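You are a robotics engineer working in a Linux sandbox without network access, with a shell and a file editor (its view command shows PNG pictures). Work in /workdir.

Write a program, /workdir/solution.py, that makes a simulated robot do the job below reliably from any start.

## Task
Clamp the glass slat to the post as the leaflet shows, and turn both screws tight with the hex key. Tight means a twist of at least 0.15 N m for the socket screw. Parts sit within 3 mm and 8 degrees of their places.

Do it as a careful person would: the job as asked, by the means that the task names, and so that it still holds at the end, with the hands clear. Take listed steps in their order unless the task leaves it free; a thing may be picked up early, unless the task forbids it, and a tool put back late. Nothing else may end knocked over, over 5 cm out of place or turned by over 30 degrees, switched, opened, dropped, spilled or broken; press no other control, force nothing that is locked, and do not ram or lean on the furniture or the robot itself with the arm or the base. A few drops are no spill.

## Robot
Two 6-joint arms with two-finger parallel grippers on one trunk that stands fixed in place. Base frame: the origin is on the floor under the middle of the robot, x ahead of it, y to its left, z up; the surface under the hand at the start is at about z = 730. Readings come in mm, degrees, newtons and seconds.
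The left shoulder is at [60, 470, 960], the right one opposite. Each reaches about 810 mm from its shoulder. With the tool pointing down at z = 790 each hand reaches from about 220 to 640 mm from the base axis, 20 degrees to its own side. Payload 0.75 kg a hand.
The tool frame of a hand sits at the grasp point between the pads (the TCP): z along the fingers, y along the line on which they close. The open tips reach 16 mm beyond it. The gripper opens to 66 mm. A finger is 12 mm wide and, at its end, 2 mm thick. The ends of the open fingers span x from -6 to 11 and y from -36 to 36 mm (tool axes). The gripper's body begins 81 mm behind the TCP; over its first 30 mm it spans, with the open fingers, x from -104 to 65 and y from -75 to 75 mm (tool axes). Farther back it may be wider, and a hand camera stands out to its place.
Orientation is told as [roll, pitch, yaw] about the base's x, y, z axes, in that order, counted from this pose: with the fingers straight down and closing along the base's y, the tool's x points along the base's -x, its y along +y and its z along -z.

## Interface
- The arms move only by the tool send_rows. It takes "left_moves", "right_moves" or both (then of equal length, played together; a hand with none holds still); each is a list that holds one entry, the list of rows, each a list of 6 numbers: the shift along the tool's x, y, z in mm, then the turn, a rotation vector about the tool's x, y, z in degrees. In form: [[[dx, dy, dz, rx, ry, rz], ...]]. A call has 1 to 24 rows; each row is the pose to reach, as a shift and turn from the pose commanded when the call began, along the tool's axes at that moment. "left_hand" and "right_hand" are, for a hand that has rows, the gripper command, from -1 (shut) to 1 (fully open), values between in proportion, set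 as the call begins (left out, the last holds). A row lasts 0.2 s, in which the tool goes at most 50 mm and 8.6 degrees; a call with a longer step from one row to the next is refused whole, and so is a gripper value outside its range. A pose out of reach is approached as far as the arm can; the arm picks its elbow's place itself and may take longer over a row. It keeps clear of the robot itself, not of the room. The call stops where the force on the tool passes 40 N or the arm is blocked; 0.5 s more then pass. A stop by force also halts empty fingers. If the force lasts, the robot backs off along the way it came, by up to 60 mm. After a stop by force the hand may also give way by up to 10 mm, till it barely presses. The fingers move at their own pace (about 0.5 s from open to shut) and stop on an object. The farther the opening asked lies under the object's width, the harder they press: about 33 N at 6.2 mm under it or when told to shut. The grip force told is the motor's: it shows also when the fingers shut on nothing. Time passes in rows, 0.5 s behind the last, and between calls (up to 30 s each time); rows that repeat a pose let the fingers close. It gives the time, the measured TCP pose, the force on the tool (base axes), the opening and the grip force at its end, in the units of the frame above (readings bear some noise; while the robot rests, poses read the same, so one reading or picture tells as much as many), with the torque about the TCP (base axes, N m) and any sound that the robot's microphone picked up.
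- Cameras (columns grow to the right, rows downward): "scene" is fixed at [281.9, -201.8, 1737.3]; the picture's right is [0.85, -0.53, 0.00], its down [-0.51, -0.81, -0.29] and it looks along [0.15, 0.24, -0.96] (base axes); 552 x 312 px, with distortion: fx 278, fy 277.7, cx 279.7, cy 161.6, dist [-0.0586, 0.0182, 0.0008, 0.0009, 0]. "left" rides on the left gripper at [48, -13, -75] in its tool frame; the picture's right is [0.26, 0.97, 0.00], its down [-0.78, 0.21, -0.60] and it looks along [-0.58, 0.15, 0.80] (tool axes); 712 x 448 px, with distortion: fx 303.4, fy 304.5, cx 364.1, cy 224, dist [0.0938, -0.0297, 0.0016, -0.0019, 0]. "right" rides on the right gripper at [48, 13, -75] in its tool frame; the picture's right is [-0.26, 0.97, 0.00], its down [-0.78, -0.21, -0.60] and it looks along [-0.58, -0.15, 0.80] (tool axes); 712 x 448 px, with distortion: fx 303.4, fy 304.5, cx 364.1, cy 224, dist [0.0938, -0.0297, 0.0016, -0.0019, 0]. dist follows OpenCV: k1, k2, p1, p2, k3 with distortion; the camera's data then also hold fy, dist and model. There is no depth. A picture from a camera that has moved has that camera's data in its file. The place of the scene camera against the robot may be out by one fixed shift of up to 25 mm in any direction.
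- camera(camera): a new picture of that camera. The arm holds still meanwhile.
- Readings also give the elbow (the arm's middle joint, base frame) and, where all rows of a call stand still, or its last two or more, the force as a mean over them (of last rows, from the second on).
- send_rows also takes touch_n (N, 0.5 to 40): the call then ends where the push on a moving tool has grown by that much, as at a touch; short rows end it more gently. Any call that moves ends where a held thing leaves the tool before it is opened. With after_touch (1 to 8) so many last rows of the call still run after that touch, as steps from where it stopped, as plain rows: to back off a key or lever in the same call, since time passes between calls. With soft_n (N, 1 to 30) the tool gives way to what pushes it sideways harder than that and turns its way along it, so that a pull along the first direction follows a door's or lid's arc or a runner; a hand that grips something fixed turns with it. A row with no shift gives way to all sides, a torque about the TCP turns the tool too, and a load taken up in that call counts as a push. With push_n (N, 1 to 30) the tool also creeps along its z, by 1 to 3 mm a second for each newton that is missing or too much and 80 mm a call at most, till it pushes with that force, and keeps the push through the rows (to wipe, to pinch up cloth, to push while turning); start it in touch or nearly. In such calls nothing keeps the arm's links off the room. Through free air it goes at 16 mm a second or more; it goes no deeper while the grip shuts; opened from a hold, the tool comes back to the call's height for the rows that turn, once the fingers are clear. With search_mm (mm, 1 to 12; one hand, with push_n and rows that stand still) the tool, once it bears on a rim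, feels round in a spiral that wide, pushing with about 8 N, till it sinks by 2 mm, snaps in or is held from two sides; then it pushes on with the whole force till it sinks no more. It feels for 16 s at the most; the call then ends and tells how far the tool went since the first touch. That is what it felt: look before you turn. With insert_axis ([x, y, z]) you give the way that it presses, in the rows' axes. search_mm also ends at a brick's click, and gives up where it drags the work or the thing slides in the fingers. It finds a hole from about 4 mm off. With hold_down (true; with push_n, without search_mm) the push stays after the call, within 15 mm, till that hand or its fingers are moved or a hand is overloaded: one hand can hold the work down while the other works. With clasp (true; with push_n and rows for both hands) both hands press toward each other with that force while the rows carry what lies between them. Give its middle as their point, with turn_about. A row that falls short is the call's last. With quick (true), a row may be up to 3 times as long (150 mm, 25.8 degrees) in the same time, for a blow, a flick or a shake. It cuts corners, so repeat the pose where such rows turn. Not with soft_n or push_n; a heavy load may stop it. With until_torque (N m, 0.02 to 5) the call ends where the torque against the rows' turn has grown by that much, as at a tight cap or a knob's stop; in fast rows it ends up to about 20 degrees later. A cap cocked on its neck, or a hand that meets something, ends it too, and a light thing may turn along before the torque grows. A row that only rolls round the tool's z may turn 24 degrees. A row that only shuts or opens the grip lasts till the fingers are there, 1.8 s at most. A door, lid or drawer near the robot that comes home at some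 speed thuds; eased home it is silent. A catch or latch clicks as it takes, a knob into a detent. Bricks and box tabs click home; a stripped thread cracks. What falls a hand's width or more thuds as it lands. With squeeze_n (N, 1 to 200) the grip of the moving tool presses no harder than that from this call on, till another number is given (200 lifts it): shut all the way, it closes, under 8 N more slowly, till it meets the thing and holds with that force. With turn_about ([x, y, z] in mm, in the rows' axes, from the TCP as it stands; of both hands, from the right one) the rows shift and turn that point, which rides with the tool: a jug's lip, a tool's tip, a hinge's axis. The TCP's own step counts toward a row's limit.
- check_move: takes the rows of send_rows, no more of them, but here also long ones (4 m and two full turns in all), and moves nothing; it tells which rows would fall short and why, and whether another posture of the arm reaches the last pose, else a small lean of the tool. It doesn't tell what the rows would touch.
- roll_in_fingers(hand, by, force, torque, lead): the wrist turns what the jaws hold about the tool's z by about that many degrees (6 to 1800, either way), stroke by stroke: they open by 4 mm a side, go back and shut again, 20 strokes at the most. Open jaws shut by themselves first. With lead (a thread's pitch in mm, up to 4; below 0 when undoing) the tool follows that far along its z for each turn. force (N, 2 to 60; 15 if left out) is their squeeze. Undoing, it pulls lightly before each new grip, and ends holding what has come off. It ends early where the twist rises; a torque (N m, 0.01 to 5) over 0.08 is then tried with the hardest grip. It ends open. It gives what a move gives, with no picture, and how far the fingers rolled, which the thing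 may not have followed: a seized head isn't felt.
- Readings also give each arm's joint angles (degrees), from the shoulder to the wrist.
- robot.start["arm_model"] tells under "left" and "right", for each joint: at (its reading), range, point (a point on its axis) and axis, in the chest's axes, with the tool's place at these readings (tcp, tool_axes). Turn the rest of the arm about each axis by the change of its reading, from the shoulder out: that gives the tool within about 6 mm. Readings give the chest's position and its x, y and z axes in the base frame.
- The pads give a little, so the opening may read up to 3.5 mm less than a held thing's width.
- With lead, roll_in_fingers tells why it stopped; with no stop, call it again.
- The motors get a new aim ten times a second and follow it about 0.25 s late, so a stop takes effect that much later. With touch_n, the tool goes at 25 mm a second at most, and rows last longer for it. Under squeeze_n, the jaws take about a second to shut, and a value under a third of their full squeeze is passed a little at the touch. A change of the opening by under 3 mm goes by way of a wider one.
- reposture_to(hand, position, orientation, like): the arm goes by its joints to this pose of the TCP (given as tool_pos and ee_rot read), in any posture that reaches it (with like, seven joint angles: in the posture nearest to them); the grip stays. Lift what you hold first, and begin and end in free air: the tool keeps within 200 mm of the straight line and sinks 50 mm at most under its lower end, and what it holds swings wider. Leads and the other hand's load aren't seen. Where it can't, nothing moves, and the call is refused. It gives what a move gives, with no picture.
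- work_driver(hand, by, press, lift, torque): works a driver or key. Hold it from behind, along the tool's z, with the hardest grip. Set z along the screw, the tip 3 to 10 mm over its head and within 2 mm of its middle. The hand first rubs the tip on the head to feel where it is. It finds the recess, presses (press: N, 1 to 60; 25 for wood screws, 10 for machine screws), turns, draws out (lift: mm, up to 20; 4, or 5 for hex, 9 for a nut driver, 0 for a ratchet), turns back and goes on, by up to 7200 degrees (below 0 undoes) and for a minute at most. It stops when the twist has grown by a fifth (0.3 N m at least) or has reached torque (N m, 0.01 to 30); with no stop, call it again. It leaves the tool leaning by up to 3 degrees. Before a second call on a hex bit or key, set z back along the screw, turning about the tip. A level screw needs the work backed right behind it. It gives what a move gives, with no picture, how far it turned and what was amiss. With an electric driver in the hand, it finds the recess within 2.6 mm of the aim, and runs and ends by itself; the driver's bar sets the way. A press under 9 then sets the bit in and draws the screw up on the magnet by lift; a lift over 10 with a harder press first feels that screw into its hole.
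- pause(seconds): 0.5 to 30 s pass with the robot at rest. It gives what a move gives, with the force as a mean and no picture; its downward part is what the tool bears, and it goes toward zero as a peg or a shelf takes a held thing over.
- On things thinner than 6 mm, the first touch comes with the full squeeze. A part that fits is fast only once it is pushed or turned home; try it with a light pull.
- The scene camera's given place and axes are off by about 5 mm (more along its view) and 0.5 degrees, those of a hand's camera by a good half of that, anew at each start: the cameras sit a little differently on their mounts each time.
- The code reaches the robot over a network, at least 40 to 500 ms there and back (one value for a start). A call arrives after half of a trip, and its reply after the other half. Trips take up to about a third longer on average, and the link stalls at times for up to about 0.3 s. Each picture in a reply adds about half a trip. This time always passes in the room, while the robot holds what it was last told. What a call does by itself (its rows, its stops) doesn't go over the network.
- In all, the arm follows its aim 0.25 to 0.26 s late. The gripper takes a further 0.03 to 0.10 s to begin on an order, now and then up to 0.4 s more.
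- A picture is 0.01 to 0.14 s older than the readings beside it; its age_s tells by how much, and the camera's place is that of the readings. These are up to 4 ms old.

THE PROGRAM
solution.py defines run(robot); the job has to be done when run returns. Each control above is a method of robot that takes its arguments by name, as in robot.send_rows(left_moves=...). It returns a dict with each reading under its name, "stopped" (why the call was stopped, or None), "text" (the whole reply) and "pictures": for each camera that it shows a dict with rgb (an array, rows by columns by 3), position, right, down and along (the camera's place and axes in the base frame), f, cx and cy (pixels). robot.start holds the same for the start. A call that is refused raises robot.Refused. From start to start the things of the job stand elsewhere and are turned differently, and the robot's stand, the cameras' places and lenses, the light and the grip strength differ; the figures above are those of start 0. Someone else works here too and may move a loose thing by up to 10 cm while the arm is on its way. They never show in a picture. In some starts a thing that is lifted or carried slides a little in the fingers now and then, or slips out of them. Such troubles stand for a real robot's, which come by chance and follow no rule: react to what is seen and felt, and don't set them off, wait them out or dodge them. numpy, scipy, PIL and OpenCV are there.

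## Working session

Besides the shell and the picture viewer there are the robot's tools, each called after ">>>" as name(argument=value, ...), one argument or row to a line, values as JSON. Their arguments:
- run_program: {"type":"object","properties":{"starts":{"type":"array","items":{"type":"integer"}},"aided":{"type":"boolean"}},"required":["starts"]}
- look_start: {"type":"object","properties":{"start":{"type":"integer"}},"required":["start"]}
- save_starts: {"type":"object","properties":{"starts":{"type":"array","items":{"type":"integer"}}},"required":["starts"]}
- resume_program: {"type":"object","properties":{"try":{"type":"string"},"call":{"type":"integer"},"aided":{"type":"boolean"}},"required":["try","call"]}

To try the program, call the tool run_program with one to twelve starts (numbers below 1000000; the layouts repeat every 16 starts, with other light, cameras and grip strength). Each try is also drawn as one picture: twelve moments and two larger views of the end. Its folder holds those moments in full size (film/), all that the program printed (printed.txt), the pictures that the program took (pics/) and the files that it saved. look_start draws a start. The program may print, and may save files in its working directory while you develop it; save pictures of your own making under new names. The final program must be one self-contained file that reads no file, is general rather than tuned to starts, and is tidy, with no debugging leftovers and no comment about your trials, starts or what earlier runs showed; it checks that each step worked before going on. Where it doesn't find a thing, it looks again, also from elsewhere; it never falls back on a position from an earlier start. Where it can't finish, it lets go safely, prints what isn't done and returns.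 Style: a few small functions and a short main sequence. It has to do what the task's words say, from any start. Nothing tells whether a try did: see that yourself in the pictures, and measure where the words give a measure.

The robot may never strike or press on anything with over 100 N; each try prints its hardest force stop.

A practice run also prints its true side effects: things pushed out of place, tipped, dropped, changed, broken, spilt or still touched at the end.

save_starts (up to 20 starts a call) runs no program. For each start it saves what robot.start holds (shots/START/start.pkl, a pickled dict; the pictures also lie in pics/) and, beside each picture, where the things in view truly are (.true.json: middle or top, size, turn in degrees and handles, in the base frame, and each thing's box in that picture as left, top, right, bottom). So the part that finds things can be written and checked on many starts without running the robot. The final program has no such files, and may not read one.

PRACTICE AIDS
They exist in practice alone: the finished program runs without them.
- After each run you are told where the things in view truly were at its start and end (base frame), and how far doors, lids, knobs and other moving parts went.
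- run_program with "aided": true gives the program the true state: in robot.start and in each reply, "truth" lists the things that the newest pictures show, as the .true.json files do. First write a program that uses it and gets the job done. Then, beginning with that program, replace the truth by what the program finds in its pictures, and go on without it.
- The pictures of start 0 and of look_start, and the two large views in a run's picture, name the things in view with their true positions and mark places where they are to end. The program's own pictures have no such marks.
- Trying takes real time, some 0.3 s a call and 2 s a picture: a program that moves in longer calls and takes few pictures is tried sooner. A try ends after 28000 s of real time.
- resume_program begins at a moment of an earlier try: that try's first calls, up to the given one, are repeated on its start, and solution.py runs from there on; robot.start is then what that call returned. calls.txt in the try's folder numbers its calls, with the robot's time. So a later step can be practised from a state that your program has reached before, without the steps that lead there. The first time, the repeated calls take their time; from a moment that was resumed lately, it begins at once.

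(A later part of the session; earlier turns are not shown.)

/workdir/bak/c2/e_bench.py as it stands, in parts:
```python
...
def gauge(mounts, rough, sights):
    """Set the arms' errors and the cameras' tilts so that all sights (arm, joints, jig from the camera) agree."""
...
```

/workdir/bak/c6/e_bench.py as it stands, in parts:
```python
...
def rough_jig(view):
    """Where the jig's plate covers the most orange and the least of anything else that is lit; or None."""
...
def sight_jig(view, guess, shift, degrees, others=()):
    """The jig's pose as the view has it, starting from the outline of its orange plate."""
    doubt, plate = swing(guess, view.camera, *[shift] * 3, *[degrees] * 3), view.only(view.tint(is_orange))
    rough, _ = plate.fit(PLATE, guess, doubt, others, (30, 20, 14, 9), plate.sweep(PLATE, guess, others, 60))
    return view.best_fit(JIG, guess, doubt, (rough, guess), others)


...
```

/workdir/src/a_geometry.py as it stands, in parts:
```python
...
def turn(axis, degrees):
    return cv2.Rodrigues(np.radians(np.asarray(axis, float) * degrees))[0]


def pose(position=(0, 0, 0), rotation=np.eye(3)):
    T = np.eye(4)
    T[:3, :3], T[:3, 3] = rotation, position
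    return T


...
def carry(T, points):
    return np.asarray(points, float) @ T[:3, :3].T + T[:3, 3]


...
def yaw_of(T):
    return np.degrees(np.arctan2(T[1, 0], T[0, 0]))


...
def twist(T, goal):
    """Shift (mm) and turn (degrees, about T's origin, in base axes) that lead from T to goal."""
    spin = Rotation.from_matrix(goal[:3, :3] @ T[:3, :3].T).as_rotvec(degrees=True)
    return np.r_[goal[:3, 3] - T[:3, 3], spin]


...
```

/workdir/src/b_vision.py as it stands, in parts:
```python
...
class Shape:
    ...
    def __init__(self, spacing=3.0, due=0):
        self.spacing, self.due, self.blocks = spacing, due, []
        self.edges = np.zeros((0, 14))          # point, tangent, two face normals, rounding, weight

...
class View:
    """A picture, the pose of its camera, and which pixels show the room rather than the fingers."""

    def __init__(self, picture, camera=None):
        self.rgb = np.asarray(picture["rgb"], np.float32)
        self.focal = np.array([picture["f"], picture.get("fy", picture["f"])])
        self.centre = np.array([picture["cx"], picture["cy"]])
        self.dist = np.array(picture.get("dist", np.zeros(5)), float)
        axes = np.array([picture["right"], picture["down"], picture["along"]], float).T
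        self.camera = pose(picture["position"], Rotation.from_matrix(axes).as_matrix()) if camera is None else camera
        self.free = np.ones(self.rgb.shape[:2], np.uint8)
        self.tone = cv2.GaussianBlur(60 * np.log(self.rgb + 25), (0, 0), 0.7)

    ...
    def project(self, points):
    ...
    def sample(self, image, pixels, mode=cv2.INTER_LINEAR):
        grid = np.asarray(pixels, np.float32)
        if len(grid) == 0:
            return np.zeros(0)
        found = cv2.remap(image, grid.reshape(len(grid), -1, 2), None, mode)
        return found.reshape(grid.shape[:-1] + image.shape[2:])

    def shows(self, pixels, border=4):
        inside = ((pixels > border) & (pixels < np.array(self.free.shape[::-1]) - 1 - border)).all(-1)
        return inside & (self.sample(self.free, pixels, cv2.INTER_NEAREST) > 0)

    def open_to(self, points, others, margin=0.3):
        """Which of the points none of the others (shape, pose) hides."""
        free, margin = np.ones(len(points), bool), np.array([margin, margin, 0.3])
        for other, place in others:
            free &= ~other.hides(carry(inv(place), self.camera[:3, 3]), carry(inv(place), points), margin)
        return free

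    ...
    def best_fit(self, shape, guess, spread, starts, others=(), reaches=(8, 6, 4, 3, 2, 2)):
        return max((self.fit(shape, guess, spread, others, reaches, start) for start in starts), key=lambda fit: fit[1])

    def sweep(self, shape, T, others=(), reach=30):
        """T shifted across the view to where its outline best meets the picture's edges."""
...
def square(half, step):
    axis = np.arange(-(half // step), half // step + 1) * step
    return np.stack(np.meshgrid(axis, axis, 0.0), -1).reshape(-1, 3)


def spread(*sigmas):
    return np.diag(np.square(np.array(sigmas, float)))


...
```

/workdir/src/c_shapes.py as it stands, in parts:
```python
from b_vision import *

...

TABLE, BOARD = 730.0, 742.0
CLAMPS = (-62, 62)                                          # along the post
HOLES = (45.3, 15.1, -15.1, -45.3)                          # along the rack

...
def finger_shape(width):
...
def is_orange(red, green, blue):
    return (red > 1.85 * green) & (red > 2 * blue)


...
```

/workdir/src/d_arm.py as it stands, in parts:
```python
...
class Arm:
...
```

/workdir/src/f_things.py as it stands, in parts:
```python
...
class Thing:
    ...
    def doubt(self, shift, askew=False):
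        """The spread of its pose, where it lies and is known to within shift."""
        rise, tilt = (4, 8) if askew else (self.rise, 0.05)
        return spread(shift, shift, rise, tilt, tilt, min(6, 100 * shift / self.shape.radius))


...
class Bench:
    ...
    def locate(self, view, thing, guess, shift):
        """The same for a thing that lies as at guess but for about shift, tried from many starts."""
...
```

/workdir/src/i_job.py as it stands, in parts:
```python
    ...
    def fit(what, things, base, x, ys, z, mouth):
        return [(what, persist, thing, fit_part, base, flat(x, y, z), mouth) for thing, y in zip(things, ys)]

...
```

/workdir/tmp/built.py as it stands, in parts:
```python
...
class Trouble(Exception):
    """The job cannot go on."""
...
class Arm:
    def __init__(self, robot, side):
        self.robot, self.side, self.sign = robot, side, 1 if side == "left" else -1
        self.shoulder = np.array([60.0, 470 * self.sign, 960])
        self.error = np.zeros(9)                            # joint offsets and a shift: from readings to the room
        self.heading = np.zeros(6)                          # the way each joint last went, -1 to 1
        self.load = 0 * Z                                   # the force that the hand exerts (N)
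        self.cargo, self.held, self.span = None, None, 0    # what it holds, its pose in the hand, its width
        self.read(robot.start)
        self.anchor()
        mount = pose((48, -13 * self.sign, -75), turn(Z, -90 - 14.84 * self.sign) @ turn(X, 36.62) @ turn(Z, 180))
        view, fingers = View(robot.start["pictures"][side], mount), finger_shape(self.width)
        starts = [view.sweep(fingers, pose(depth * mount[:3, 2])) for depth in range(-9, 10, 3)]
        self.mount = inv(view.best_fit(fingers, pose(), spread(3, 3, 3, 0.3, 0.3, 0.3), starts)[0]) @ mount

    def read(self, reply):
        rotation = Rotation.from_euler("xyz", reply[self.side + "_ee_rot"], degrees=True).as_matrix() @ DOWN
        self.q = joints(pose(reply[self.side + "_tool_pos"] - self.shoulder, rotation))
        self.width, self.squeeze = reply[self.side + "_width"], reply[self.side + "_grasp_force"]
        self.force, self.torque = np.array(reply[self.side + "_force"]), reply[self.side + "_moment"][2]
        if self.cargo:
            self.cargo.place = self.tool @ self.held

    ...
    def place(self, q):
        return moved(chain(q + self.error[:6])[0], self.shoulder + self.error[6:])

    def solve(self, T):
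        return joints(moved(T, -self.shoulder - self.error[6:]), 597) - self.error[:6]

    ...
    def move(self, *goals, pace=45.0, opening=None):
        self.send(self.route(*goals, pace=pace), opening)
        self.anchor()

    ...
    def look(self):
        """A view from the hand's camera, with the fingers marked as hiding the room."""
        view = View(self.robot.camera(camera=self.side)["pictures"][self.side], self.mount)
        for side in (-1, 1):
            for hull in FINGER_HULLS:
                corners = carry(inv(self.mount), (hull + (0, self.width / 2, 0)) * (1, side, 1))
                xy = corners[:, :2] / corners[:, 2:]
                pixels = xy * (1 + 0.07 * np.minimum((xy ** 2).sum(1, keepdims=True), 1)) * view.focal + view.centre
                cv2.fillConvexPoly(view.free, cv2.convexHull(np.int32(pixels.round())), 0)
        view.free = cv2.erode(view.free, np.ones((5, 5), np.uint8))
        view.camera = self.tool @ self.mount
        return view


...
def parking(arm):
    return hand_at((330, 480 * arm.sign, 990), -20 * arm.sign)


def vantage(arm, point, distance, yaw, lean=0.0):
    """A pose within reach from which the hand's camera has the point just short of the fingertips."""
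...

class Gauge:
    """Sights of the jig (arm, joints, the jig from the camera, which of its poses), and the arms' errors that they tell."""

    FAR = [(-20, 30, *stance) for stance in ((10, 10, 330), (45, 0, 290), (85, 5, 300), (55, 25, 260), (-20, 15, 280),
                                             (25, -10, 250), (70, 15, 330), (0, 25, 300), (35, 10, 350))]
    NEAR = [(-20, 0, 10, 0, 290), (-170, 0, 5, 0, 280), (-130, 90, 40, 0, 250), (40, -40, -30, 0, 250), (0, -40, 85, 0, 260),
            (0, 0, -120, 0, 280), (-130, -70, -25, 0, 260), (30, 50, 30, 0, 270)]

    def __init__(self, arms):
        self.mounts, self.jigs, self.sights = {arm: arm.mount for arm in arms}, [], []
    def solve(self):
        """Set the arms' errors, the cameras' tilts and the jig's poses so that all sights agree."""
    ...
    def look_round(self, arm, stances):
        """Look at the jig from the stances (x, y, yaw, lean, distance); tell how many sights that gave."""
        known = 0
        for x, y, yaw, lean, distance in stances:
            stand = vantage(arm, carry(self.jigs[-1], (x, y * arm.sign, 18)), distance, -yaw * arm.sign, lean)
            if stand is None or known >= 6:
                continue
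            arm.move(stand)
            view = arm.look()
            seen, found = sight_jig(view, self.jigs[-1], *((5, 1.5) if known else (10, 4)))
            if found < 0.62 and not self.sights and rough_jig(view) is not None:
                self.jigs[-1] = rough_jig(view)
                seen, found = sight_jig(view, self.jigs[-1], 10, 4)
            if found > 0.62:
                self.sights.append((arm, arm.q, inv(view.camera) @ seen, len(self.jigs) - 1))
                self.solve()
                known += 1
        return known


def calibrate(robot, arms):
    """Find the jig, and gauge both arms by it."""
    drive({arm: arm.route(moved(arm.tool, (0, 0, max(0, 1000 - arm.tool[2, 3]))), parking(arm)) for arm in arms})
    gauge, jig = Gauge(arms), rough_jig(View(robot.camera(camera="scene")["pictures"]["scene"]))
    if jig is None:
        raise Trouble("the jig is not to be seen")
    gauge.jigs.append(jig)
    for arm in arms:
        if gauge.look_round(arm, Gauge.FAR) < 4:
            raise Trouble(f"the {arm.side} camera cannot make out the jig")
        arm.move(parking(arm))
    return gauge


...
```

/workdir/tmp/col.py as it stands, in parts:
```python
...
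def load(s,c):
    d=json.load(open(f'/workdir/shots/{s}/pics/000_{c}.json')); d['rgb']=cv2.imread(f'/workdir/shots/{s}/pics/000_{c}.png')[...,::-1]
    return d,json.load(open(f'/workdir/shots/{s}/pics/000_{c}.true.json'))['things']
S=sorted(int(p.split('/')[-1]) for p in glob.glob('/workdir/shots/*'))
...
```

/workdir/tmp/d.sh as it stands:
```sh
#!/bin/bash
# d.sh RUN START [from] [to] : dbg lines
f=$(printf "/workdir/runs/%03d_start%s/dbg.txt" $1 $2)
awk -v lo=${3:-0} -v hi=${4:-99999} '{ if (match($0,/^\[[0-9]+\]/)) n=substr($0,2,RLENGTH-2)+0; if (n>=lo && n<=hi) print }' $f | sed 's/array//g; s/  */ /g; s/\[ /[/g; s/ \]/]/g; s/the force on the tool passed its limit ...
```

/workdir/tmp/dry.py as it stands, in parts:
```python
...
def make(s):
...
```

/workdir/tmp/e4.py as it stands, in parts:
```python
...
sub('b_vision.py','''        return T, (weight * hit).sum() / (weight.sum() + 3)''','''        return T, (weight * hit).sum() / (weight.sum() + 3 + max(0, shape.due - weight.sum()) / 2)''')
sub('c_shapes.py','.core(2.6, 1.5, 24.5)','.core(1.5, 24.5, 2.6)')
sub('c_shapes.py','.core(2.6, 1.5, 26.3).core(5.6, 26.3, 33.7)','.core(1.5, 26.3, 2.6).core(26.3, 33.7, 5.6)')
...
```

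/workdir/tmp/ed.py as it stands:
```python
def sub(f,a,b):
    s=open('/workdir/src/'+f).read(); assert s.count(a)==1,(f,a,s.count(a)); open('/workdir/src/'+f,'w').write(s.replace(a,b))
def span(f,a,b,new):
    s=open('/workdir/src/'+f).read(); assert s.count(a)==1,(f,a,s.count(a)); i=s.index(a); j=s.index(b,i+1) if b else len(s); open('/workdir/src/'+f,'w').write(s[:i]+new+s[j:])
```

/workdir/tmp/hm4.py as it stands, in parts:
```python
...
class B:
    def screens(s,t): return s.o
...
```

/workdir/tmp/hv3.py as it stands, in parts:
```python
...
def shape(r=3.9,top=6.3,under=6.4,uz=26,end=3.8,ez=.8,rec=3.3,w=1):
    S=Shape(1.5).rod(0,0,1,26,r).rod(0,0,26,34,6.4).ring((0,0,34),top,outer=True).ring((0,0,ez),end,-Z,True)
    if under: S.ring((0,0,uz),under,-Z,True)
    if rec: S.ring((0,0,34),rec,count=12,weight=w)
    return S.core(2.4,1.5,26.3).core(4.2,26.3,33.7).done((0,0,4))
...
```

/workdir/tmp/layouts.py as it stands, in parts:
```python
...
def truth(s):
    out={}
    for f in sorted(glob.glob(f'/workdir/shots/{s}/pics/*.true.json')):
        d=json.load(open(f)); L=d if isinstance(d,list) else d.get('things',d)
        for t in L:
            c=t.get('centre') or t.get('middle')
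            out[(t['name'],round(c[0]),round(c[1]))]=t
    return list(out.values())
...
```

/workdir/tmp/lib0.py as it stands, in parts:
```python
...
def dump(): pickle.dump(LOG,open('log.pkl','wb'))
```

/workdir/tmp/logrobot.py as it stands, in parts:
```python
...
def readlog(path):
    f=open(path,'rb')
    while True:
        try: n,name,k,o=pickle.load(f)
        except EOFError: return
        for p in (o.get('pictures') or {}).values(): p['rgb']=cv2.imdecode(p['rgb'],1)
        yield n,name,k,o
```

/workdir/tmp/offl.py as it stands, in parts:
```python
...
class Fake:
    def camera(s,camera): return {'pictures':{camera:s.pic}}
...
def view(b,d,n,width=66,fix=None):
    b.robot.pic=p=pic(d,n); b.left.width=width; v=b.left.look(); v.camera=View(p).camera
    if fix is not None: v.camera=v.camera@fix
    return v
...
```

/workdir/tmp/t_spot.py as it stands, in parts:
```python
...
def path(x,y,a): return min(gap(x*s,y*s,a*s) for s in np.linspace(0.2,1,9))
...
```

```bash
cd /workdir; sed -n 1,40p tmp/logrobot.py; python3 - <<'E'
import sys; sys.path[:0]=['/workdir/tmp','/workdir/src']
from logrobot import readlog
import numpy as np
for n,name,k,o in readlog('runs/046_start71/log.pk'):
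    if 178<=n<=181:
        print(n,name,{a:(np.array(b).shape if 'moves' in a else b) for a,b in k.items()}); print(o['text'][:900])
E
```

```text
import pickle,cv2,numpy as np,io,os,devtools
class Log:
    """dev wrapper: counts calls, streams replies to log.pk (pictures as png)"""
    def __init__(s,robot,first=0):
        s._r=robot; s.start=robot.start; s.Refused=robot.Refused; s.calls=first; s.f=open('log.pk','wb'); s.truth={}; s.put('start',{},robot.start)
        devtools.ON[0]=True; devtools.ROBOT[0]=s
    def put(s,name,k,o):
        o=dict(o)
        if o.get('pictures'): o['pictures']={c:{**p,'rgb':cv2.imencode('.jpg',np.ascontiguousarray(p['rgb']),[1,97,cv2.IMWRITE_JPEG_SAMPLING_FACTOR,cv2.IMWRITE_JPEG_SAMPLING_FACTOR_444])[1]} for c,p in o['pictures'].items()}
        pickle.dump((s.calls,name,k,o),s.f); s.f.flush()
    def __getattr__(s,name):
        if name.startswith('__'): raise AttributeError(name)
        f=getattr(s._r,name)
        def call(**k):
            o=f(**k); s.calls+=1; s.put(name,k,o); s.last=o
            if name=='send_rows' and (o['stopped'] or 'push_n' in k or 'short by' in o['text']) or name not in('send_rows','camera'): devtools.dbg('  !',name,o['stopped'],'|',' '.join(l for l in o['text'].split('\n') if not l.startswith(('left_','right_','chest','time','truth','left joints','right joints','stops so far','stopped in')))[:600])
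            return o
        return call
    def save(s,name,state):
        class P(pickle.Pickler):
            def persistent_id(_,o): return 'robot' if o is s else None
        P(open(f'state_{s.calls:04d}_{name}.pkl','wb')).dump(state)
    def load(s,path):
        class U(pickle.Unpickler):
            def persistent_load(_,i): return s
        return U(open(path,'rb')).load()
def readlog(path):
    f=open(path,'rb')
    while True:
        try: n,name,k,o=pickle.load(f)
        except EOFError: return
        for p in (o.get('pictures') or {}).values(): p['rgb']=cv2.imdecode(p['rgb'],1)
        yield n,name,k,o
178 send_rows {'squeeze_n': 200, 'right_moves': (1, 3, 6), 'right_hand': -1.0}
time: 320.2
left_tool_pos: [564.8, 278.2, 758.4]
left_ee_rot: [-1.0, 2.3, 2.4]
left_force: [-7.0, 4.0, 10.8]
left_mean force: [-6.87, 3.48, 10.38]
left_moment: [-0.34, -0.03, -0.07]
left_width: 35.9
left_grasp_force: 27.6
left_joint angles: [20.1, 53.6, 0.0, 62.5, 2.0, 65.6, 21.6]
left_elbow: [318.4, 373.3, 1086.1]
right_tool_pos: [338.1, -335.4, 758.8]
right_ee_rot: [1.6, -0.3, 87.1]
right_force: [9.8, 4.3, -4.1]
right_mean force: [9.48, 2.51, -3.67]
right_moment: [-0.04, 0.25, -0.04]
right_width: 27.9
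right_grasp_force: 27.8
right_joint angles: [25.1, 21.2, 0.0, 128.9, 1.9, 31.2, -63.7]
right_elbow: [209.2, -401.5, 1217.9]
right joints allow a turn about the tool's z of: [240.0, -110.0]
chest position: [0.3, -0.2, 959.9]
chest axes: [[1.0, 0.0, 0.0], [0.0, 1.0, 0.0001], [0.0, -0.0001, 1.0]]
179 send_rows {'left_moves': (1, 12, 6), 'right_moves': (1, 12, 6)}
time: 323.5
left_tool_pos: [561.9, 304.3, 758.9]
left_ee_rot: [-1.8, 2.2, 2.5]
left_force: [-2.5, 2.0, 3.8]
left_moment: [-0.12, -0.16, 0.0]
left_width: 35.9
left_grasp_force: 28.2
left_joint angles: [17.4, 51.0, 0.0, 67.7, 2.7, 62.8, 18.6]
left_elbow: [317.9, 389.6, 1105.9]
right_tool_pos: [335.0, -307.1, 759.1]
right_ee_rot: [1.8, 0.2, 87.2]
right_force: [0.5, 1.9, -4.7]
right_moment: [0.06, 0.01, 0.06]
right_width: 27.9
right_grasp_force: 28.2
right_joint angles: [30.1, 22.3, 0.0, 126.3, 1.5, 33.0, -58.4]
right_elbow: [205.3, -385.3, 1216.3]
left joints allow a turn about the tool's z of: [190.0, -150.0]
right joints allow a turn about the tool's z of: [230.0, -110.0]
chest position: [0.4, -0.1, 959.9]
chest axes: [[1.0, 0.0002, -0.0001], [-0.0002, 1.0, 0.0001], [0.0001, -0.0001, 1.0]]
stops so far: 1, the hardest at 40 N
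stopped in row 12 (right hand): the force on the tool passed it
180 send_rows {'left_moves': (1, 16, 6), 'right_moves': (1, 16, 6)}
time: 327.7
left_tool_pos: [556.1, 358.8, 761.5]
left_ee_rot: [-1.8, 1.7, 2.4]
left_force: [11.7, -10.8, -4.8]
left_moment: [-0.13, 0.13, -0.03]
left_width: 35.9
left_grasp_force: 27.8
left_joint angles: [11.8, 46.8, 0.0, 75.6, 2.5, 58.9, 12.9]
left_elbow: [315.9, 417.0, 1120.7]
right_tool_pos: [331.5, -250.7, 760.4]
right_ee_rot: [1.7, -0.1, 87.2]
right_force: [-6.7, -19.0, 1.6]
right_moment: [0.03, -0.16, -0.12]
right_width: 27.9
right_grasp_force: 27.7
right_joint angles: [38.2, 25.2, 0.0, 119.9, 1.9, 36.2, -50.5]
right_elbow: [202.9, -357.2, 1206.9]
left joints allow a turn about the tool's z of: [180.0, -160.0]
right joints allow a turn about the tool's z of: [220.0, -120.0]
chest position: [0.3, -0.5, 959.9]
chest axes: [[1.0, 0.0, 0.0], [0.0, 1.0, 0.0005], [0.0, -0.0005, 1.0]]
stops so far: 1, the hardest at 40 N
181 send_rows {'left_moves': (1, 23, 6), 'right_moves': (1, 23, 6)}
time: 328.9
left_tool_pos: [559.0, 373.9, 762.6]
left_ee_rot: [-0.9, 1.5, 3.4]
left_force: [-1.4, -0.1, 0.4]
left_moment: [0.03, 0.05, -0.01]
left_width: 0.3
left_grasp_force: 22.3
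left_joint angles: [10.4, 46.6, 0.0, 75.7, 1.5, 58.9, 13.0]
left_elbow: [311.5, 422.4, 1121.7]
right_tool_pos: [331.6, -250.9, 760.4]
right_ee_rot: [1.7, 0.0, 87.2]
right_force: [3.4, 1.8, -0.4]
right_moment: [-0.28, 0.03, 0.06]
right_width: 27.9
right_grasp_force: 27.6
right_joint angles: [38.2, 25.2, 0.0, 119.9, 1.9, 36.3, -50.5]
right_elbow: [202.9, -357.2, 1206.9]
left joints allow a turn about the tool's z of: [180.0, -160.0]
right joints allow a turn about the tool's z of: [220.0, -120.0]
chest position: [0.3, 0.0, 959.9]
chest axes: [[1.0, 0.0, 0.0], [0.0, 1.0, 0.0], [0.0, 0.0, 1.0]]
stops so far: 1, the hardest at 40 N
stopped in row 2 (left hand): the held thing left the tool; the commanded pose is no
```

```bash
cd /workdir; cat > tmp/cj.py <<'E'
from col import *
import e_bench
from multiprocessing import Pool
TH=(1.85,1.7,1.6,1.5)
def one(s):
    d,T=load(s,'scene'); j=[t for t in T if 'jig' in t['name']]; out=[]
    if not j:
        for c in('left','right'): j+=[t for t in load(s,c)[1] if 'jig' in t['name']]
    for th in TH:
        e_bench.is_orange=lambda r,g,b:(r>th*g)&(r>th*1.08*b)
        J=rough_jig(View(d)); out.append((999,99) if J is None else (np.linalg.norm(J[:2,3]-j[0]['centre'][:2]),yaw_of(J)))
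    return out
if __name__=='__main__':
    with Pool(2) as p: R=np.array(p.map(one,S))
    for k,th in enumerate(TH):
        e=R[:,k,0]; print(th,np.percentile(e,[50,90,97]),np.percentile(abs(R[:,k,1]),[50,90,97]),[(S[i],round(e[i]),round(R[i,k,1])) for i in np.where((e>40)|(abs(R[:,k,1])>6))[0]])
E
cd tmp; time python3 cj.py
```

```text
multiprocessing.pool.RemoteTraceback: 
"""
Traceback (most recent call last):
  File "/workdir/tmp/cj.py", line 11, in one
    J=rough_jig(View(d)); out.append((999,99) if J is None else (np.linalg.norm(J[:2,3]-j[0]['centre'][:2]),yaw_of(J)))
                                                                                        ~^^^
IndexError: list index out of range
"""

The above exception was the direct cause of the following exception:

Traceback (most recent call last):
  File "/workdir/tmp/cj.py", line 14, in <module>
    with Pool(2) as p: R=np.array(p.map(one,S))
                                  ~~~~~^^^^^^^
IndexError: list index out of range

real	0m30.284s
user	0m50.787s
sys	0m6.793s
```

```bash
cd /workdir/tmp; python3 - <<'E'
from ed import *
s=open('cj.py').read()
s=s.replace("for c in('left','right'): j+=[t for t in load(s,c)[1] if 'jig' in t['name']]","print('no jig',s); j=[t for t in layouts.truth(s%16) if 'jig' in t['name']]").replace("import e_bench","import e_bench,layouts")
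open('cj.py','w').write(s)
E
time python3 cj.py
```

```text
no jig 1001
1.85 [13.96 24.27 30.07] [0.  2.  3.1] [(1004, 999, 99), (1055, 999, 99)]
1.7 [13.96 24.27 27.63] [0. 0. 2.] []
1.6 [13.89 24.51 27.63] [0. 0. 2.] []
1.5 [13.96 23.8  28.61] [0. 0. 2.] []
real	0m30.820s
user	0m52.739s
sys	0m5.883s
```

```bash
cd /workdir/tmp; cat > cn.py <<'E'
from col import *
import e_bench,dry
from multiprocessing import Pool
e_bench.is_orange=lambda r,g,b:(r>1.6*g)&(r>1.7*b)
B={}
def ring(view,jig):
    g=square(200,8); far=np.maximum(abs(g[:,0]),abs(g[:,1])-60); px=view.project(carry(jig,g[(far>98)&(far<125)]))
    return view.sample(view.rgb,px[view.shows(px)])
def one(s):
    b=dry.make(s%16); out=[]
    for c in('left','right'):
        d,T=load(s,c); v=View(d); r=type('R',(),{})(); r.start=pickle.load(open(f'/workdir/shots/{s}/start.pkl','rb')); r.camera=lambda camera:r.start
        a=Arm(r,c); v=a.look(); J=rough_jig(v)
        if J is None: out.append((s,c,None,0,None,{})); continue
        seen,m=sight_jig(v,J,10,4)
        if m<.62: out.append((s,c,None,m,None,{})); continue
        v.camera=b.jig.place@inv(seen)@v.camera; cols=ring(v,b.jig.place); res={}
        for t in b.things:
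            if t.place is None or t is b.rests: continue
            T,mer=b.locate(v,t,t.place,2); T,sh=v.fit(t.shape,T,t.doubt(1),b.screens(t),(2,2))
            if sh<.55: continue
            sk=carry(T,t.shape.skin); sk=v.project(sk[v.open_to(sk,b.screens(t))]); sk=sk[v.shows(sk)]
            if len(sk): res.setdefault(t.name,[]).append(v.sample(v.rgb,sk))
        out.append((s,c,np.median(cols,0),m,cols,res))
    return out
if __name__=='__main__':
    with Pool(2) as p: R=sum(p.map(one,S),[])
    pickle.dump(R,open('cn.pk','wb')); print(len(R),sum(r[2] is not None for r in R))
E
time python3 cn.py
```

```text
232 225
real	4m44.930s
user	8m54.320s
sys	0m6.808s
```

```bash
cd /workdir/tmp; cat > cn2.py <<'E'
from col import *
R=pickle.load(open('cn.pk','rb')); print([(r[0],r[1],round(r[3],2)) for r in R if r[2] is None]); R=[r for r in R if r[2] is not None]
ref=np.median([r[2] for r in R],0); print(ref,np.percentile([r[2] for r in R],[0,3,97,100],axis=0))
tests=dict(jig=is_reddish,rack=is_wood,ridge=is_wood,key=is_yellow,post=is_grey,glass=is_green,pin=is_yellow,screw=is_dark,pad=is_dark,cover=is_grey); tests["key's stand"]=is_wood
P=[0,2,10,50,90,98,100]
for name,f in tests.items():
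    for norm in(0,1):
        sets=[(x*(ref/r[2] if norm else 1)+8) for r in R for x in r[5].get(name,[])]
        if not sets: continue
        ok=np.array([f(*x.T).mean() for x in sets]); r_,g,b=np.array([np.median(x,0) for x in sets]).T
        print(f'{name:6.6} {norm} n{len(sets)} fail {(ok<=.3).sum()} r',np.percentile(r_,P).round(),'r/g',np.percentile(r_/g,P),'r/b',np.percentile(r_/b,P),'g/b',np.percentile(g/b,P))
x=np.vstack([r[4]*ref/r[2]+8 for r in R]); print('board',[np.percentile(v,[2,10,50,90,98]) for v in (x[:,0],x[:,0]/x[:,1],x[:,0]/x[:,2],x[:,1]/x[:,2])])
E
python3 cn2.py
```

```text
[(3, 'left', 0), (9, 'left', 0), (11, 'left', 0), (1007, 'left', 0), (1028, 'left', 0), (1030, 'right', np.float64(0.6)), (1036, 'left', np.float64(0.6))]
[154.91 144.18 121.05] [[ 96.05  92.38  79.37]
 [127.88 116.11  96.45]
 [205.75 190.49 158.7 ]
 [223.04 215.65 184.27]]
jig    0 n225 fail 0 r [116. 140. 154. 176. 203. 232. 262.] r/g [1.94 2.01 2.06 2.17 2.26 2.32 2.55] r/b [2.51 2.73 2.9  3.18 3.46 3.63 4.02] g/b [1.29 1.33 1.39 1.47 1.54 1.58 1.66]
jig    1 n225 fail 0 r [150. 161. 165. 173. 182. 197. 206.] r/g [1.97 2.05 2.1  2.16 2.21 2.23 2.29] r/b [2.72 2.96 3.04 3.15 3.24 3.33 3.35] g/b [1.38 1.41 1.43 1.46 1.49 1.52 1.57]
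rack   0 n119 fail 1 r [137. 153. 159. 179. 207. 234. 253.] r/g [1.08 1.14 1.16 1.22 1.27 1.3  1.38] r/b [1.39 1.5  1.61 1.75 1.91 1.97 2.14] g/b [1.28 1.3  1.36 1.45 1.52 1.55 1.56]
rack   1 n119 fail 0 r [151. 158. 168. 179. 189. 193. 199.] r/g [1.14 1.17 1.19 1.21 1.22 1.24 1.25] r/b [1.6  1.65 1.68 1.74 1.77 1.79 1.82] g/b [1.37 1.38 1.4  1.44 1.46 1.47 1.48]
ridge  0 n147 fail 0 r [ 89. 106. 121. 152. 178. 218. 237.] r/g [1.12 1.16 1.19 1.25 1.31 1.34 1.37] r/b [1.51 1.57 1.69 1.83 1.96 2.03 2.15] g/b [1.34 1.36 1.39 1.47 1.51 1.55 1.57]
ridge  1 n147 fail 0 r [ 97. 110. 127. 151. 167. 176. 207.] r/g [1.15 1.18 1.21 1.25 1.28 1.3  1.31] r/b [1.66 1.7  1.74 1.83 1.89 1.92 1.95] g/b [1.39 1.42 1.43 1.46 1.49 1.5  1.51]
key    0 n115 fail 0 r [124. 166. 175. 207. 240. 260. 263.] r/g [1.12 1.16 1.18 1.24 1.29 1.32 1.4 ] r/b [2.63 2.89 3.3  3.89 4.88 6.13 6.69] g/b [2.27 2.41 2.74 3.18 3.88 4.72 5.13]
key    1 n115 fail 0 r [127. 169. 183. 203. 223. 231. 239.] r/g [1.06 1.17 1.2  1.23 1.26 1.29 1.29] r/b [2.78 3.09 3.3  3.88 4.76 5.95 6.45] g/b [2.44 2.54 2.69 3.17 3.83 4.66 5.03]
post   0 n190 fail 0 r [ 55.  60.  75.  98. 131. 162. 201.] r/g [0.92 0.96 0.98 1.03 1.07 1.1  1.18] r/b [0.87 0.93 0.99 1.09 1.17 1.23 1.33] g/b [0.94 0.96 1.01 1.05 1.11 1.13 1.17]
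post   1 n190 fail 0 r [ 53.  61.  72.  98. 130. 168. 190.] r/g [0.95 0.98 1.   1.02 1.04 1.05 1.07] r/b [0.97 1.01 1.03 1.07 1.11 1.15 1.2 ] g/b [1.01 1.02 1.03 1.05 1.08 1.1  1.12]
glass  0 n170 fail 0 r [ 51.  64.  73.  82.  95. 114. 120.] r/g [0.61 0.65 0.66 0.69 0.72 0.74 0.79] r/b [0.64 0.72 0.75 0.82 0.88 0.91 1.  ] g/b [1.04 1.09 1.13 1.18 1.23 1.25 1.27]
glass  1 n170 fail 0 r [ 61.  71.  76.  81.  87.  91. 100.] r/g [0.64 0.66 0.68 0.69 0.7  0.71 0.71] r/b [0.74 0.77 0.79 0.81 0.83 0.84 0.85] g/b [1.13 1.15 1.16 1.18 1.2  1.2  1.21]
pin    0 n204 fail 1 r [ 81.  85.  94. 114. 141. 164. 219.] r/g [1.12 1.13 1.18 1.26 1.34 1.39 1.48] r/b [1.72 1.95 2.26 2.75 3.45 3.86 4.02] g/b [1.54 1.71 1.88 2.17 2.63 2.81 2.93]
pin    1 n204 fail 1 r [ 76.  87.  97. 112. 127. 168. 226.] r/g [1.13 1.16 1.2  1.26 1.3  1.36 1.48] r/b [1.73 2.02 2.24 2.7  3.36 3.67 3.96] g/b [1.51 1.75 1.87 2.15 2.6  2.72 2.9 ]
screw  0 n225 fail 6 r [ 24.  35.  42.  56.  73.  87. 100.] r/g [0.89 0.96 0.98 1.03 1.09 1.12 1.18] r/b [0.8  0.96 1.01 1.12 1.24 1.3  1.34] g/b [0.89 0.98 1.02 1.08 1.16 1.19 1.22]
screw  1 n225 fail 1 r [26. 37. 42. 56. 67. 72. 83.] r/g [0.94 0.98 1.   1.03 1.06 1.07 1.1 ] r/b [0.95 1.   1.04 1.1  1.19 1.22 1.26] g/b [0.99 1.01 1.03 1.07 1.14 1.17 1.21]
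pad    0 n216 fail 0 r [21. 28. 34. 45. 58. 70. 80.] r/g [0.93 0.95 0.98 1.03 1.07 1.1  1.13] r/b [0.89 0.95 0.98 1.08 1.16 1.2  1.26] g/b [0.94 0.96 1.   1.05 1.09 1.11 1.14]
pad    1 n216 fail 0 r [29. 33. 36. 44. 57. 61. 63.] r/g [0.94 0.98 1.   1.02 1.05 1.06 1.07] r/b [0.97 1.02 1.03 1.07 1.1  1.12 1.14] g/b [0.98 1.01 1.02 1.04 1.06 1.08 1.09]
cover  0 n173 fail 0 r [ 49.  63.  76.  94. 120. 152. 213.] r/g [0.97 0.98 1.03 1.07 1.1  1.14 1.15] r/b [0.99 1.07 1.12 1.21 1.28 1.33 1.39] g/b [1.03 1.06 1.09 1.13 1.17 1.2  1.21]
cover  1 n173 fail 0 r [ 61.  72.  78.  94. 110. 149. 158.] r/g [1.   1.01 1.04 1.06 1.08 1.09 1.1 ] r/b [1.1  1.13 1.16 1.2  1.23 1.26 1.27] g/b [1.08 1.09 1.11 1.13 1.15 1.16 1.17]
key's  0 n114 fail 0 r [ 89.  99. 113. 129. 152. 175. 189.] r/g [1.14 1.22 1.26 1.32 1.38 1.4  1.51] r/b [1.52 1.71 1.83 2.   2.17 2.25 2.48] g/b [1.33 1.37 1.45 1.52 1.6  1.66 1.68]
key's  1 n114 fail 0 r [ 95. 105. 121. 128. 138. 140. 147.] r/g [1.22 1.26 1.28 1.31 1.33 1.34 1.35] r/b [1.84 1.87 1.92 1.97 2.02 2.05 2.06] g/b [1.45 1.46 1.47 1.5  1.54 1.56 1.57]
board [array([ 83.  , 111.75, 162.91, 180.22, 191.04]), array([1.  , 1.03, 1.06, 1.09, 1.4 ]), array([1.07, 1.2 , 1.24, 1.29, 1.79]), array([1.05, 1.15, 1.17, 1.19, 1.31])]
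```

```bash
cd /workdir/tmp; cat > e5.py <<'E'
from ed import *
sub('b_vision','''    def __init__(self, picture, camera=None):
        self.rgb = np.asarray(picture["rgb"], np.float32)
''','''    def __init__(self, picture, camera=None, gains=1.0):
        self.rgb = np.float32(np.asarray(picture["rgb"]) * gains)
''')
sub('c_shapes','return (red > 1.85 * green) & (red > 2 * blue)','return (red > 1.6 * green) & (red > 1.7 * blue)')
sub('c_shapes','''TABLE, BOARD = 730.0, 742.0
''','''TABLE, BOARD = 730.0, 742.0
CREAM = np.array([155.0, 144, 121])                         # the board's colour, to which the cameras are balanced
''')
sub('d_arm','''        self.load = 0 * Z                                   # the force that the hand exerts (N)
''','''        self.load = 0 * Z                                   # the force that the hand exerts (N)
        self.gains = np.ones(3)                             # of its camera's red, green and blue
''')
sub('d_arm','["pictures"][self.side], self.mount)','["pictures"][self.side], self.mount, self.gains)')
sub('e_bench','''class Gauge:
''','''def balance(view, jig):
    """The gains that give the board round the jig its true colour."""
    grid = square(200, 8)
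    pixels = view.project(carry(jig, grid[abs(np.maximum(abs(grid[:, 0]), abs(grid[:, 1]) - 60) - 112) < 13]))
    colours = view.sample(view.rgb, pixels[view.shows(pixels)])
    return CREAM / np.median(colours, 0) if len(colours) > 40 else 1.0


class Gauge:
''')
sub('e_bench','''                self.solve()
                known += 1
''','''                self.solve()
                known += 1
                arm.gains = arm.gains * balance(view, seen) ** (1 / known)
                dbg("  gains", balance(view, seen) * 100, arm.gains * 100)  #DBG
''')
sub('e_bench','''def calibrate(robot, arms):''','''def glimpse_jig(robot, arms):
    """The jig's rough pose, from the scene camera or else from a hand's."""
    jig = rough_jig(View(robot.camera(camera="scene")["pictures"]["scene"]))
    for y in (0, 150, -120):
        for arm in arms:
            stand = vantage(arm, np.array([500, y * arm.sign, BOARD]), 350, -40 * arm.sign)
            if jig is None and stand is not None:
                arm.move(stand)
                jig = rough_jig(arm.look())
                arm.move(parking(arm))
    if jig is None:
        raise Trouble("the jig is not to be seen")
    return jig


def calibrate(robot, arms):''')
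sub('e_bench','''    gauge, jig = Gauge(arms), rough_jig(View(robot.camera(camera="scene")["pictures"]["scene"]))
    if jig is None:
        raise Trouble("the jig is not to be seen")
    gauge.jigs.append(jig)
''','''    gauge = Gauge(arms)
    gauge.jigs.append(glimpse_jig(robot, arms))
''')
E
cat ed.py | head -12; python3 e5.py; cat > cq.py <<'E'
from col import *
R={(r[0],r[1]):r for r in pickle.load(open('cn.pk','rb'))}
out=[]
for s in S:
    row=[s]
    for c in('left','right'):
        g=load(s,c)[0]['rgb'].astype(np.float32).mean(2); lap=cv2.filter2D(g,-1,np.float32([[1,-2,1],[-2,4,-2],[1,-2,1]])/6)
        noise=np.median(abs(lap))*1.48/np.median(g)*130
        G=lambda k:np.hypot(*np.gradient(cv2.GaussianBlur(g,(0,0),k))); a,b=G(.5),G(2); m=(b>np.percentile(b,98))&(b==cv2.dilate(b,np.ones((3,3))))
        r=R[s,c]; row+=[noise,np.median(cv2.dilate(a,np.ones((3,3)))[m]/b[m]),r[3],r[2][0] if r[2] is not None else np.nan]
    out.append(row)
A=np.array(out)
for k,n in enumerate('Lnoise Lsharp Lmerit Lbright Rnoise Rsharp Rmerit Rbright'.split()):
    x=A[:,k+1]; o=[i for i in np.argsort(x) if x[i]>0]; print(n,np.nanpercentile(x,[10,50,90]),'low',[(int(A[i,0]),round(float(x[i]),2)) for i in o[:6]],'high',[(int(A[i,0]),round(float(x[i]),2)) for i in o[-6:]])
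E
python3 cq.py
```

```text
def sub(f,a,b):
    s=open('/workdir/src/'+f).read(); assert s.count(a)==1,(f,a,s.count(a)); open('/workdir/src/'+f,'w').write(s.replace(a,b))
def span(f,a,b,new):
    s=open('/workdir/src/'+f).read(); assert s.count(a)==1,(f,a,s.count(a)); i=s.index(a); j=s.index(b,i+1) if b else len(s); open('/workdir/src/'+f,'w').write(s[:i]+new+s[j:])
Lnoise [0.82 0.96 1.17] low [(10, 0.73), (1003, 0.76), (1013, 0.77), (1019, 0.78), (1031, 0.78), (8, 0.78)] high [(1, 1.22), (1084, 1.27), (1020, 1.33), (1012, 1.33), (1096, 1.34), (1046, 1.59)]
Lsharp [2.04 2.46 2.9 ] low [(1003, 1.86), (1095, 1.89), (1035, 1.91), (1079, 1.92), (1066, 1.93), (1048, 1.96)] high [(1010, 3.0), (1057, 3.0), (1032, 3.07), (1012, 3.09), (1058, 3.1), (1096, 3.15)]
Lmerit [0.72 0.82 0.87] low [(1036, 0.6), (1076, 0.63), (1060, 0.68), (1039, 0.69), (1004, 0.69), (1072, 0.7)] high [(1032, 0.89), (1, 0.89), (6, 0.89), (1015, 0.89), (1088, 0.89), (1089, 0.89)]
Lbright [134.97 153.33 182.7 ] low [(1046, 96.05), (1098, 114.72), (1084, 116.65), (1020, 121.84), (1045, 122.71), (1060, 129.75)] high [(1077, 191.29), (1065, 197.17), (1067, 217.21), (8, 221.96), (1010, 222.96), (1001, 223.04)]
Rnoise [0.75 0.89 1.04] low [(1095, 0.62), (1036, 0.68), (1068, 0.7), (8, 0.7), (1078, 0.7), (1055, 0.72)] high [(1064, 1.13), (1005, 1.13), (1062, 1.14), (1066, 1.16), (1027, 1.17), (1014, 1.26)]
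Rsharp [2.05 2.44 2.87] low [(1056, 1.83), (1001, 1.86), (1054, 1.92), (1077, 1.94), (1028, 1.97), (1048, 1.97)] high [(1051, 2.98), (1084, 3.01), (1062, 3.04), (1066, 3.04), (1089, 3.05), (13, 3.07)]
Rmerit [0.8  0.87 0.89] low [(1030, 0.6), (1085, 0.75), (1001, 0.75), (1056, 0.77), (1077, 0.78), (1029, 0.79)] high [(2, 0.9), (1004, 0.9), (1, 0.9), (1084, 0.91), (1066, 0.91), (1089, 0.92)]
Rbright [139.65 155.56 180.49] low [(1005, 117.32), (1041, 123.08), (2, 131.03), (1098, 131.16), (1046, 133.88), (1021, 136.79)] high [(1000, 188.14), (1055, 199.66), (8, 202.8), (10, 213.34), (1031, 216.73), (1036, 218.44)]Traceback (most recent call last):
  File "/workdir/tmp/e5.py", line 2, in <module>
    sub('b_vision','''    def __init__(self, picture, camera=None):
    ~~~^^^^^^^^^^^^^^^^^^^^^^^^^^^^^^^^^^^^^^^^^^^^^^^^^^^^^^^^^^^^
            self.rgb = np.asarray(picture["rgb"], np.float32)
            ^^^^^^^^^^^^^^^^^^^^^^^^^^^^^^^^^^^^^^^^^^^^^^^^^
    ''','''    def __init__(self, picture, camera=None, gains=1.0):
    ^^^^^^^^^^^^^^^^^^^^^^^^^^^^^^^^^^^^^^^^^^^^^^^^^^^^^^^^^^^^^^^
            self.rgb = np.float32(np.asarray(picture["rgb"]) * gains)
            ^^^^^^^^^^^^^^^^^^^^^^^^^^^^^^^^^^^^^^^^^^^^^^^^^^^^^^^^^
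    ''')
    ^^^^
  File "/workdir/tmp/ed.py", line 2, in sub
    s=open('/workdir/src/'+f).read(); assert s.count(a)==1,(f,a,s.count(a)); open('/workdir/src/'+f,'w').write(s.replace(a,b))
      ~~~~^^^^^^^^^^^^^^^^^^^
FileNotFoundError: [Errno 2] No such file or directory: '/workdir/src/b_vision'
```

```bash
cd /workdir/tmp; sed -i "s/sub('\([a-z_]*\)',/sub('\1.py',/" e5.py; python3 e5.py; cat > cm.py <<'E'
from col import *
from multiprocessing import Pool
def one(s):
    st=pickle.load(open(f'/workdir/shots/{s}/start.pkl','rb')); out=[]
    for side,sign in(('left',1),('right',-1)):
        mount = pose((48, -13 * sign, -75), turn(Z, -90 - 14.84 * sign) @ turn(X, 36.62) @ turn(Z, 180))
        view, fingers = View(st["pictures"][side], mount), finger_shape(st[side+'_width'])
        starts = [view.sweep(fingers, pose(depth * mount[:3, 2])) for depth in range(-9, 10, 3)]
        T,m=view.best_fit(fingers, pose(), spread(3, 3, 3, 0.3, 0.3, 0.3), starts)
        out.append((s,sign,m,*twist(pose(),T),st[side+'_width'],*st[side+'_tool_pos'],*st[side+'_ee_rot']))
    return out
if __name__=='__main__':
    with Pool(2) as p: A=np.array(sum(p.map(one,S),[]))
    print(np.percentile(A[:,2:10],[0,2,10,50,90,98,100],axis=0)); print(A[np.argsort(A[:,2])[:8],:9])
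    for sg in(1,-1): print(np.percentile(A[A[:,1]==sg,10:],[0,50,100],axis=0))
E
python3 cm.py
```

```text
[[ 0.84 -6.27 -6.18 -6.3  -0.4  -0.34 -0.42 65.5 ]
 [ 0.88 -5.04 -3.91 -4.39 -0.27 -0.21 -0.34 65.7 ]
 [ 0.92 -3.83 -2.71 -2.99 -0.13 -0.13 -0.2  65.8 ]
 [ 0.95 -0.43 -0.06  0.34  0.05  0.03 -0.02 66.  ]
 [ 0.96  2.99  2.38  4.09  0.23  0.21  0.22 66.2 ]
 [ 0.97  4.68  3.01  5.85  0.32  0.28  0.41 66.3 ]
 [ 0.97  6.44  4.02  7.25  0.45  0.33  0.57 66.4 ]]
[[1081.      1.      0.84    0.42    0.08   -1.99    0.19    0.06   -0.01]
 [1081.     -1.      0.85   -0.49    2.28   -0.61   -0.08   -0.02    0.19]
 [   9.     -1.      0.87    0.      1.      2.16    0.07    0.13   -0.21]
 [1068.      1.      0.88   -2.02    2.46    4.47    0.02   -0.08    0.14]
 [1097.      1.      0.88   -2.71   -4.     -0.19    0.18    0.08    0.17]
 [1033.     -1.      0.88   -2.45   -1.35    2.94   -0.1     0.12   -0.03]
 [  12.      1.      0.9     0.87   -0.19   -0.44    0.12   -0.2    -0.17]
 [   6.     -1.      0.9     4.72    0.39   -0.71   -0.09    0.19    0.11]]
[[ 262.      7.8   955.4     0.1     0.2    -0.2 ]
 [ 334.65  132.55 1025.45    0.6     0.4     0.  ]
 [ 445.9   335.9  1086.6     0.7     0.6     0.1 ]]
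[[ 264.1  -397.2   977.9    -0.7     0.2     0.  ]
 [ 330.   -144.15 1036.3    -0.5     0.4     0.1 ]
 [ 458.4   -41.1  1085.2    -0.2     0.6     0.2 ]]
```

```bash
cd /workdir; grep -h "tight at" runs/04[2-6]*/printed.txt | awk '{print $6}' | sort | uniq -c | tr '\n' ' '; echo; grep -E "^\[[0-9]+\]   (t|ease|out) " runs/046_start74/dbg.txt | tail -32 | cut -c1-70 | paste - - ; python3 - <<'E'
import sys,glob,re,collections; sys.path[:0]=['/workdir/tmp','/workdir/src']
import pickle
C=collections.Counter()
for d in sorted(glob.glob('runs/046_start*')):
    f=open(d+'/log.pk','rb')
    while True:
        try: n,name,k,o=pickle.load(f)
        except EOFError: break
        for l in o.get('text','').split('\n'):
            if not l.startswith(('left_','right_','chest','time','truth','left joints','right joints','stops so far','stopped in')): C[re.sub(r'[-\d.]+','#',l)[:140]]+=1
for k,v in C.most_common(20): print(v,k)
E
```

```text
      7 0.30       5 0.31       3 0.32       9 0.33       2 0.34       1 0.35       3 0.36       4 0.37       1 0.38       2 0.39       4 0.40       1 0.46       1 0.48       1 0.54 
[617]   ease 150.35 -0.07	[618]   ease 148.01 0.01
[620]   out 18.27 [ 0.2 -0.4 -5.3]	[647]   t -33.37 0.99 0.08 16.6
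[648]   t -30.14 1.26 0.24 16.6	[649]   t -27.11 1.73 0.31 16.6
[650]   ease -28.08 -0.01	[651]   ease -30.0 -0.03
[653]   out 25.47 [ 0.8  0.5 -4.6]	[675]   ease 149.59 -0.09
[676]   ease 147.57 -0.09	[678]   out 17.28 [-0.8 -0.4 -4.7]
[702]   t -109.27 2.83 0.54 17.1	[703]   ease -110.74 -0.02
[704]   ease -112.51 -0.02	[706]   out 23.57 [ 0.3  0.6 -4.6]
2216 taken
```

```bash
cd /workdir; grep -H -E "Setback" runs/04[0-6]*/printed.txt | grep -v -E "test drop|no grip serves" | cut -c6-150; W=150 tmp/d.sh 46 73 222 240; W=150 tmp/d.sh 46 76 495 520;  W=150 tmp/d.sh 46 76 1000 1020
```

```text
045_start56/printed.txt:Setback with the screw: the screw is not at its place.
045_start57/printed.txt:Setback with the cover: stopped in row 5 (left hand): the held thing left the tool; the commanded pose is now the measure
045_start60/printed.txt:Setback with the key: the key is not where it was.
046_start73/printed.txt:Setback with the post: stopped in row 7 (left hand): the held thing left the tool; the commanded pose is now the measured
046_start76/printed.txt:Setback with the cover: stopped in row 8 (left hand): the held thing left the tool; the commanded pose is now the measure
[222] reach post [0.27 0.53 0.62 0.11 0.31 0.02]
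[224] width 39.6 40
[225] gripped 0.8 [0.99 0.26 -0.03 0.02 -0.42 0.24] [0.57 0.26 -1.33]
[226] lift [-2.22 1.96 -0.96 0.2 -0.14 0.01]
[227] ! send_rows stopped in row 7 (left hand): the held thing left the tool; the commanded pose is now the measured one | 
[227] MISHAP stopped in row 7 (left hand): the held thing left the tool
[229] open 26.2 [-0.2 0.3 2.5] [310.82 318.22 839.72]
[230] off [-2.35 1.41 -1.35 -0.03 0.4 -0.07]
[233] refit jig 0.79 [-0.04 -0.11 -0.04 -0.01]
[235] refit post 0.23 [-2.61 1.13 -0. 0.28]
[237] find post 0 0.68 [313.22 320.75 742.01]
[239] close 0.6 [312.63 320.92 742.01] 173 0 0.62 0.67
[496] width 43.4 44
[497] gripped 0.67 [-0.49 -0.04 0.78 0.19 -0.72 0.23] [-3.31 -0.04 0.4]
[501] width 43.5 44
[502] gripped 0.71 [-0.41 -0.09 0.74 -0.1 0.18 -0.25] [-0.91 -0.09 -0.15]
[503] lift [1.63 -2.37 0.02 -0.21 -0.34 0.07]
[504] ! send_rows stopped in row 8 (left hand): the held thing left the tool; the commanded pose is now the measured one | 
[504] MISHAP stopped in row 8 (left hand): the held thing left the tool
[506] open 25.9 [-10.5 6.4 0.8] [696.45 189.13 866.8]
[507] off [0.55 -0.91 -15.91 0.56 1.87 0.18]
[509] refit jig 0.72 [-1.31 -0.71 -0.02 0.01]
[511] refit cover 0.1 [1.78 -2.12 3.11 -2.22]
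[513] find cover 0 0.57 [658.32 209.41 731.36]
[515] close 0.71 [659.1 209.4 732.29] 160 7 0.71 0.57
[517] refit cover 0.79 [-0.2 0.18 0.22 -0.42]
[519] refit cover 0.82 [-0.15 0.5 -0.14 0.]
[1002] refit jig 0.86 [5.63 9.28 0. -1.41]
[1004] refit jig 0.72 [-0.26 0.18 -0.03 0.03]
[1004] slid [-4.84 -8.19 -0.15 0.01 0.03 1.38]
[1006] refit rack 0.85 [-0.3 -8.24 0.01 1.7]
[1009] refit ridge 0.21 [-6.36 -1.87 -0. 1.38]
[1009] MISHAP the ridge is not where it was
[1011] open 65.8 [-9. 2.9 1.5] [542.19 225.74 796.74]
[1012] off [-2.78 0.76 -8.19 0.22 1.07 -0.18]
[1015] refit jig 0.79 [0.15 -0.14 -0.02 -0.04]
[1017] refit jig 0.74 [-0.06 0.19 -0.03 0.04]
[1017] slid [-4.93 -8.24 -0.11 0.01 0.02 1.37]
[1019] refit rack 0.85 [-0.33 -0.14 0. -0.05]
```

```bash
cd /workdir; python3 - <<'E'
import glob,re
for d in sorted(glob.glob('runs/0[2-4]*_start*')):
    try: L=open(d+'/dbg.txt').read().split('\n')
    except: continue
    what=None; prev=''; lift=0
    for i,l in enumerate(L):
        w=l.replace('[',' ').replace(']',' ').split()
        if len(w)<3: continue
        if w[1]=='reach': what=w[2]; lift=int(w[0])
        if w[1] in('fitted',): what='-'
        if ('! send_rows' in l and 'left the tool' in l or 'has left the hand' in l) and what not in('-','rack','ridge',None):
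            print(d[5:],what,'call',w[0],'reach at',lift,'|',prev[:60],'|',l[:70])
        prev=l
E
ls -d runs/0[2-4]*_start* | wc -l
```

```text
033_start0 cover call 321 reach at 316 | [320]   lift [-0.66 -0.25 -2.31 -0.25  0.6  -0.01] | [321]   ! send_rows stopped in row 3 (left hand): the held thing left 
034_start0 screw call 417 reach at 403 | [416]   feel 2.2 [ 0.92 -1.32  0.45 -0.26 -0.33  0.14] [-3.6 | [417]   ! send_rows stopped in row 22 (left hand): the held thing left
040_start9 cover call 391 reach at 378 | [389]   lift [-1.76  1.   -6.    0.18  0.36  0.21] | [391]   ! send_rows stopped in row 10 (left hand): the held thing left
044_start50 cover call 392 reach at 388 | [391]   gripped 0.65 [-0.74 -0.03  1.84  0.07 -0.86  0.83] [ | [392]   ! send_rows stopped in row 5 (left hand): the held thing left 
046_start73 post call 227 reach at 222 | [226]   lift [-2.22  1.96 -0.96  0.2  -0.14  0.01] | [227]   ! send_rows stopped in row 7 (left hand): the held thing left 
046_start76 cover call 504 reach at 494 | [503]   lift [ 1.63 -2.37  0.02 -0.21 -0.34  0.07] | [504]   ! send_rows stopped in row 8 (left hand): the held thing left 
84
```

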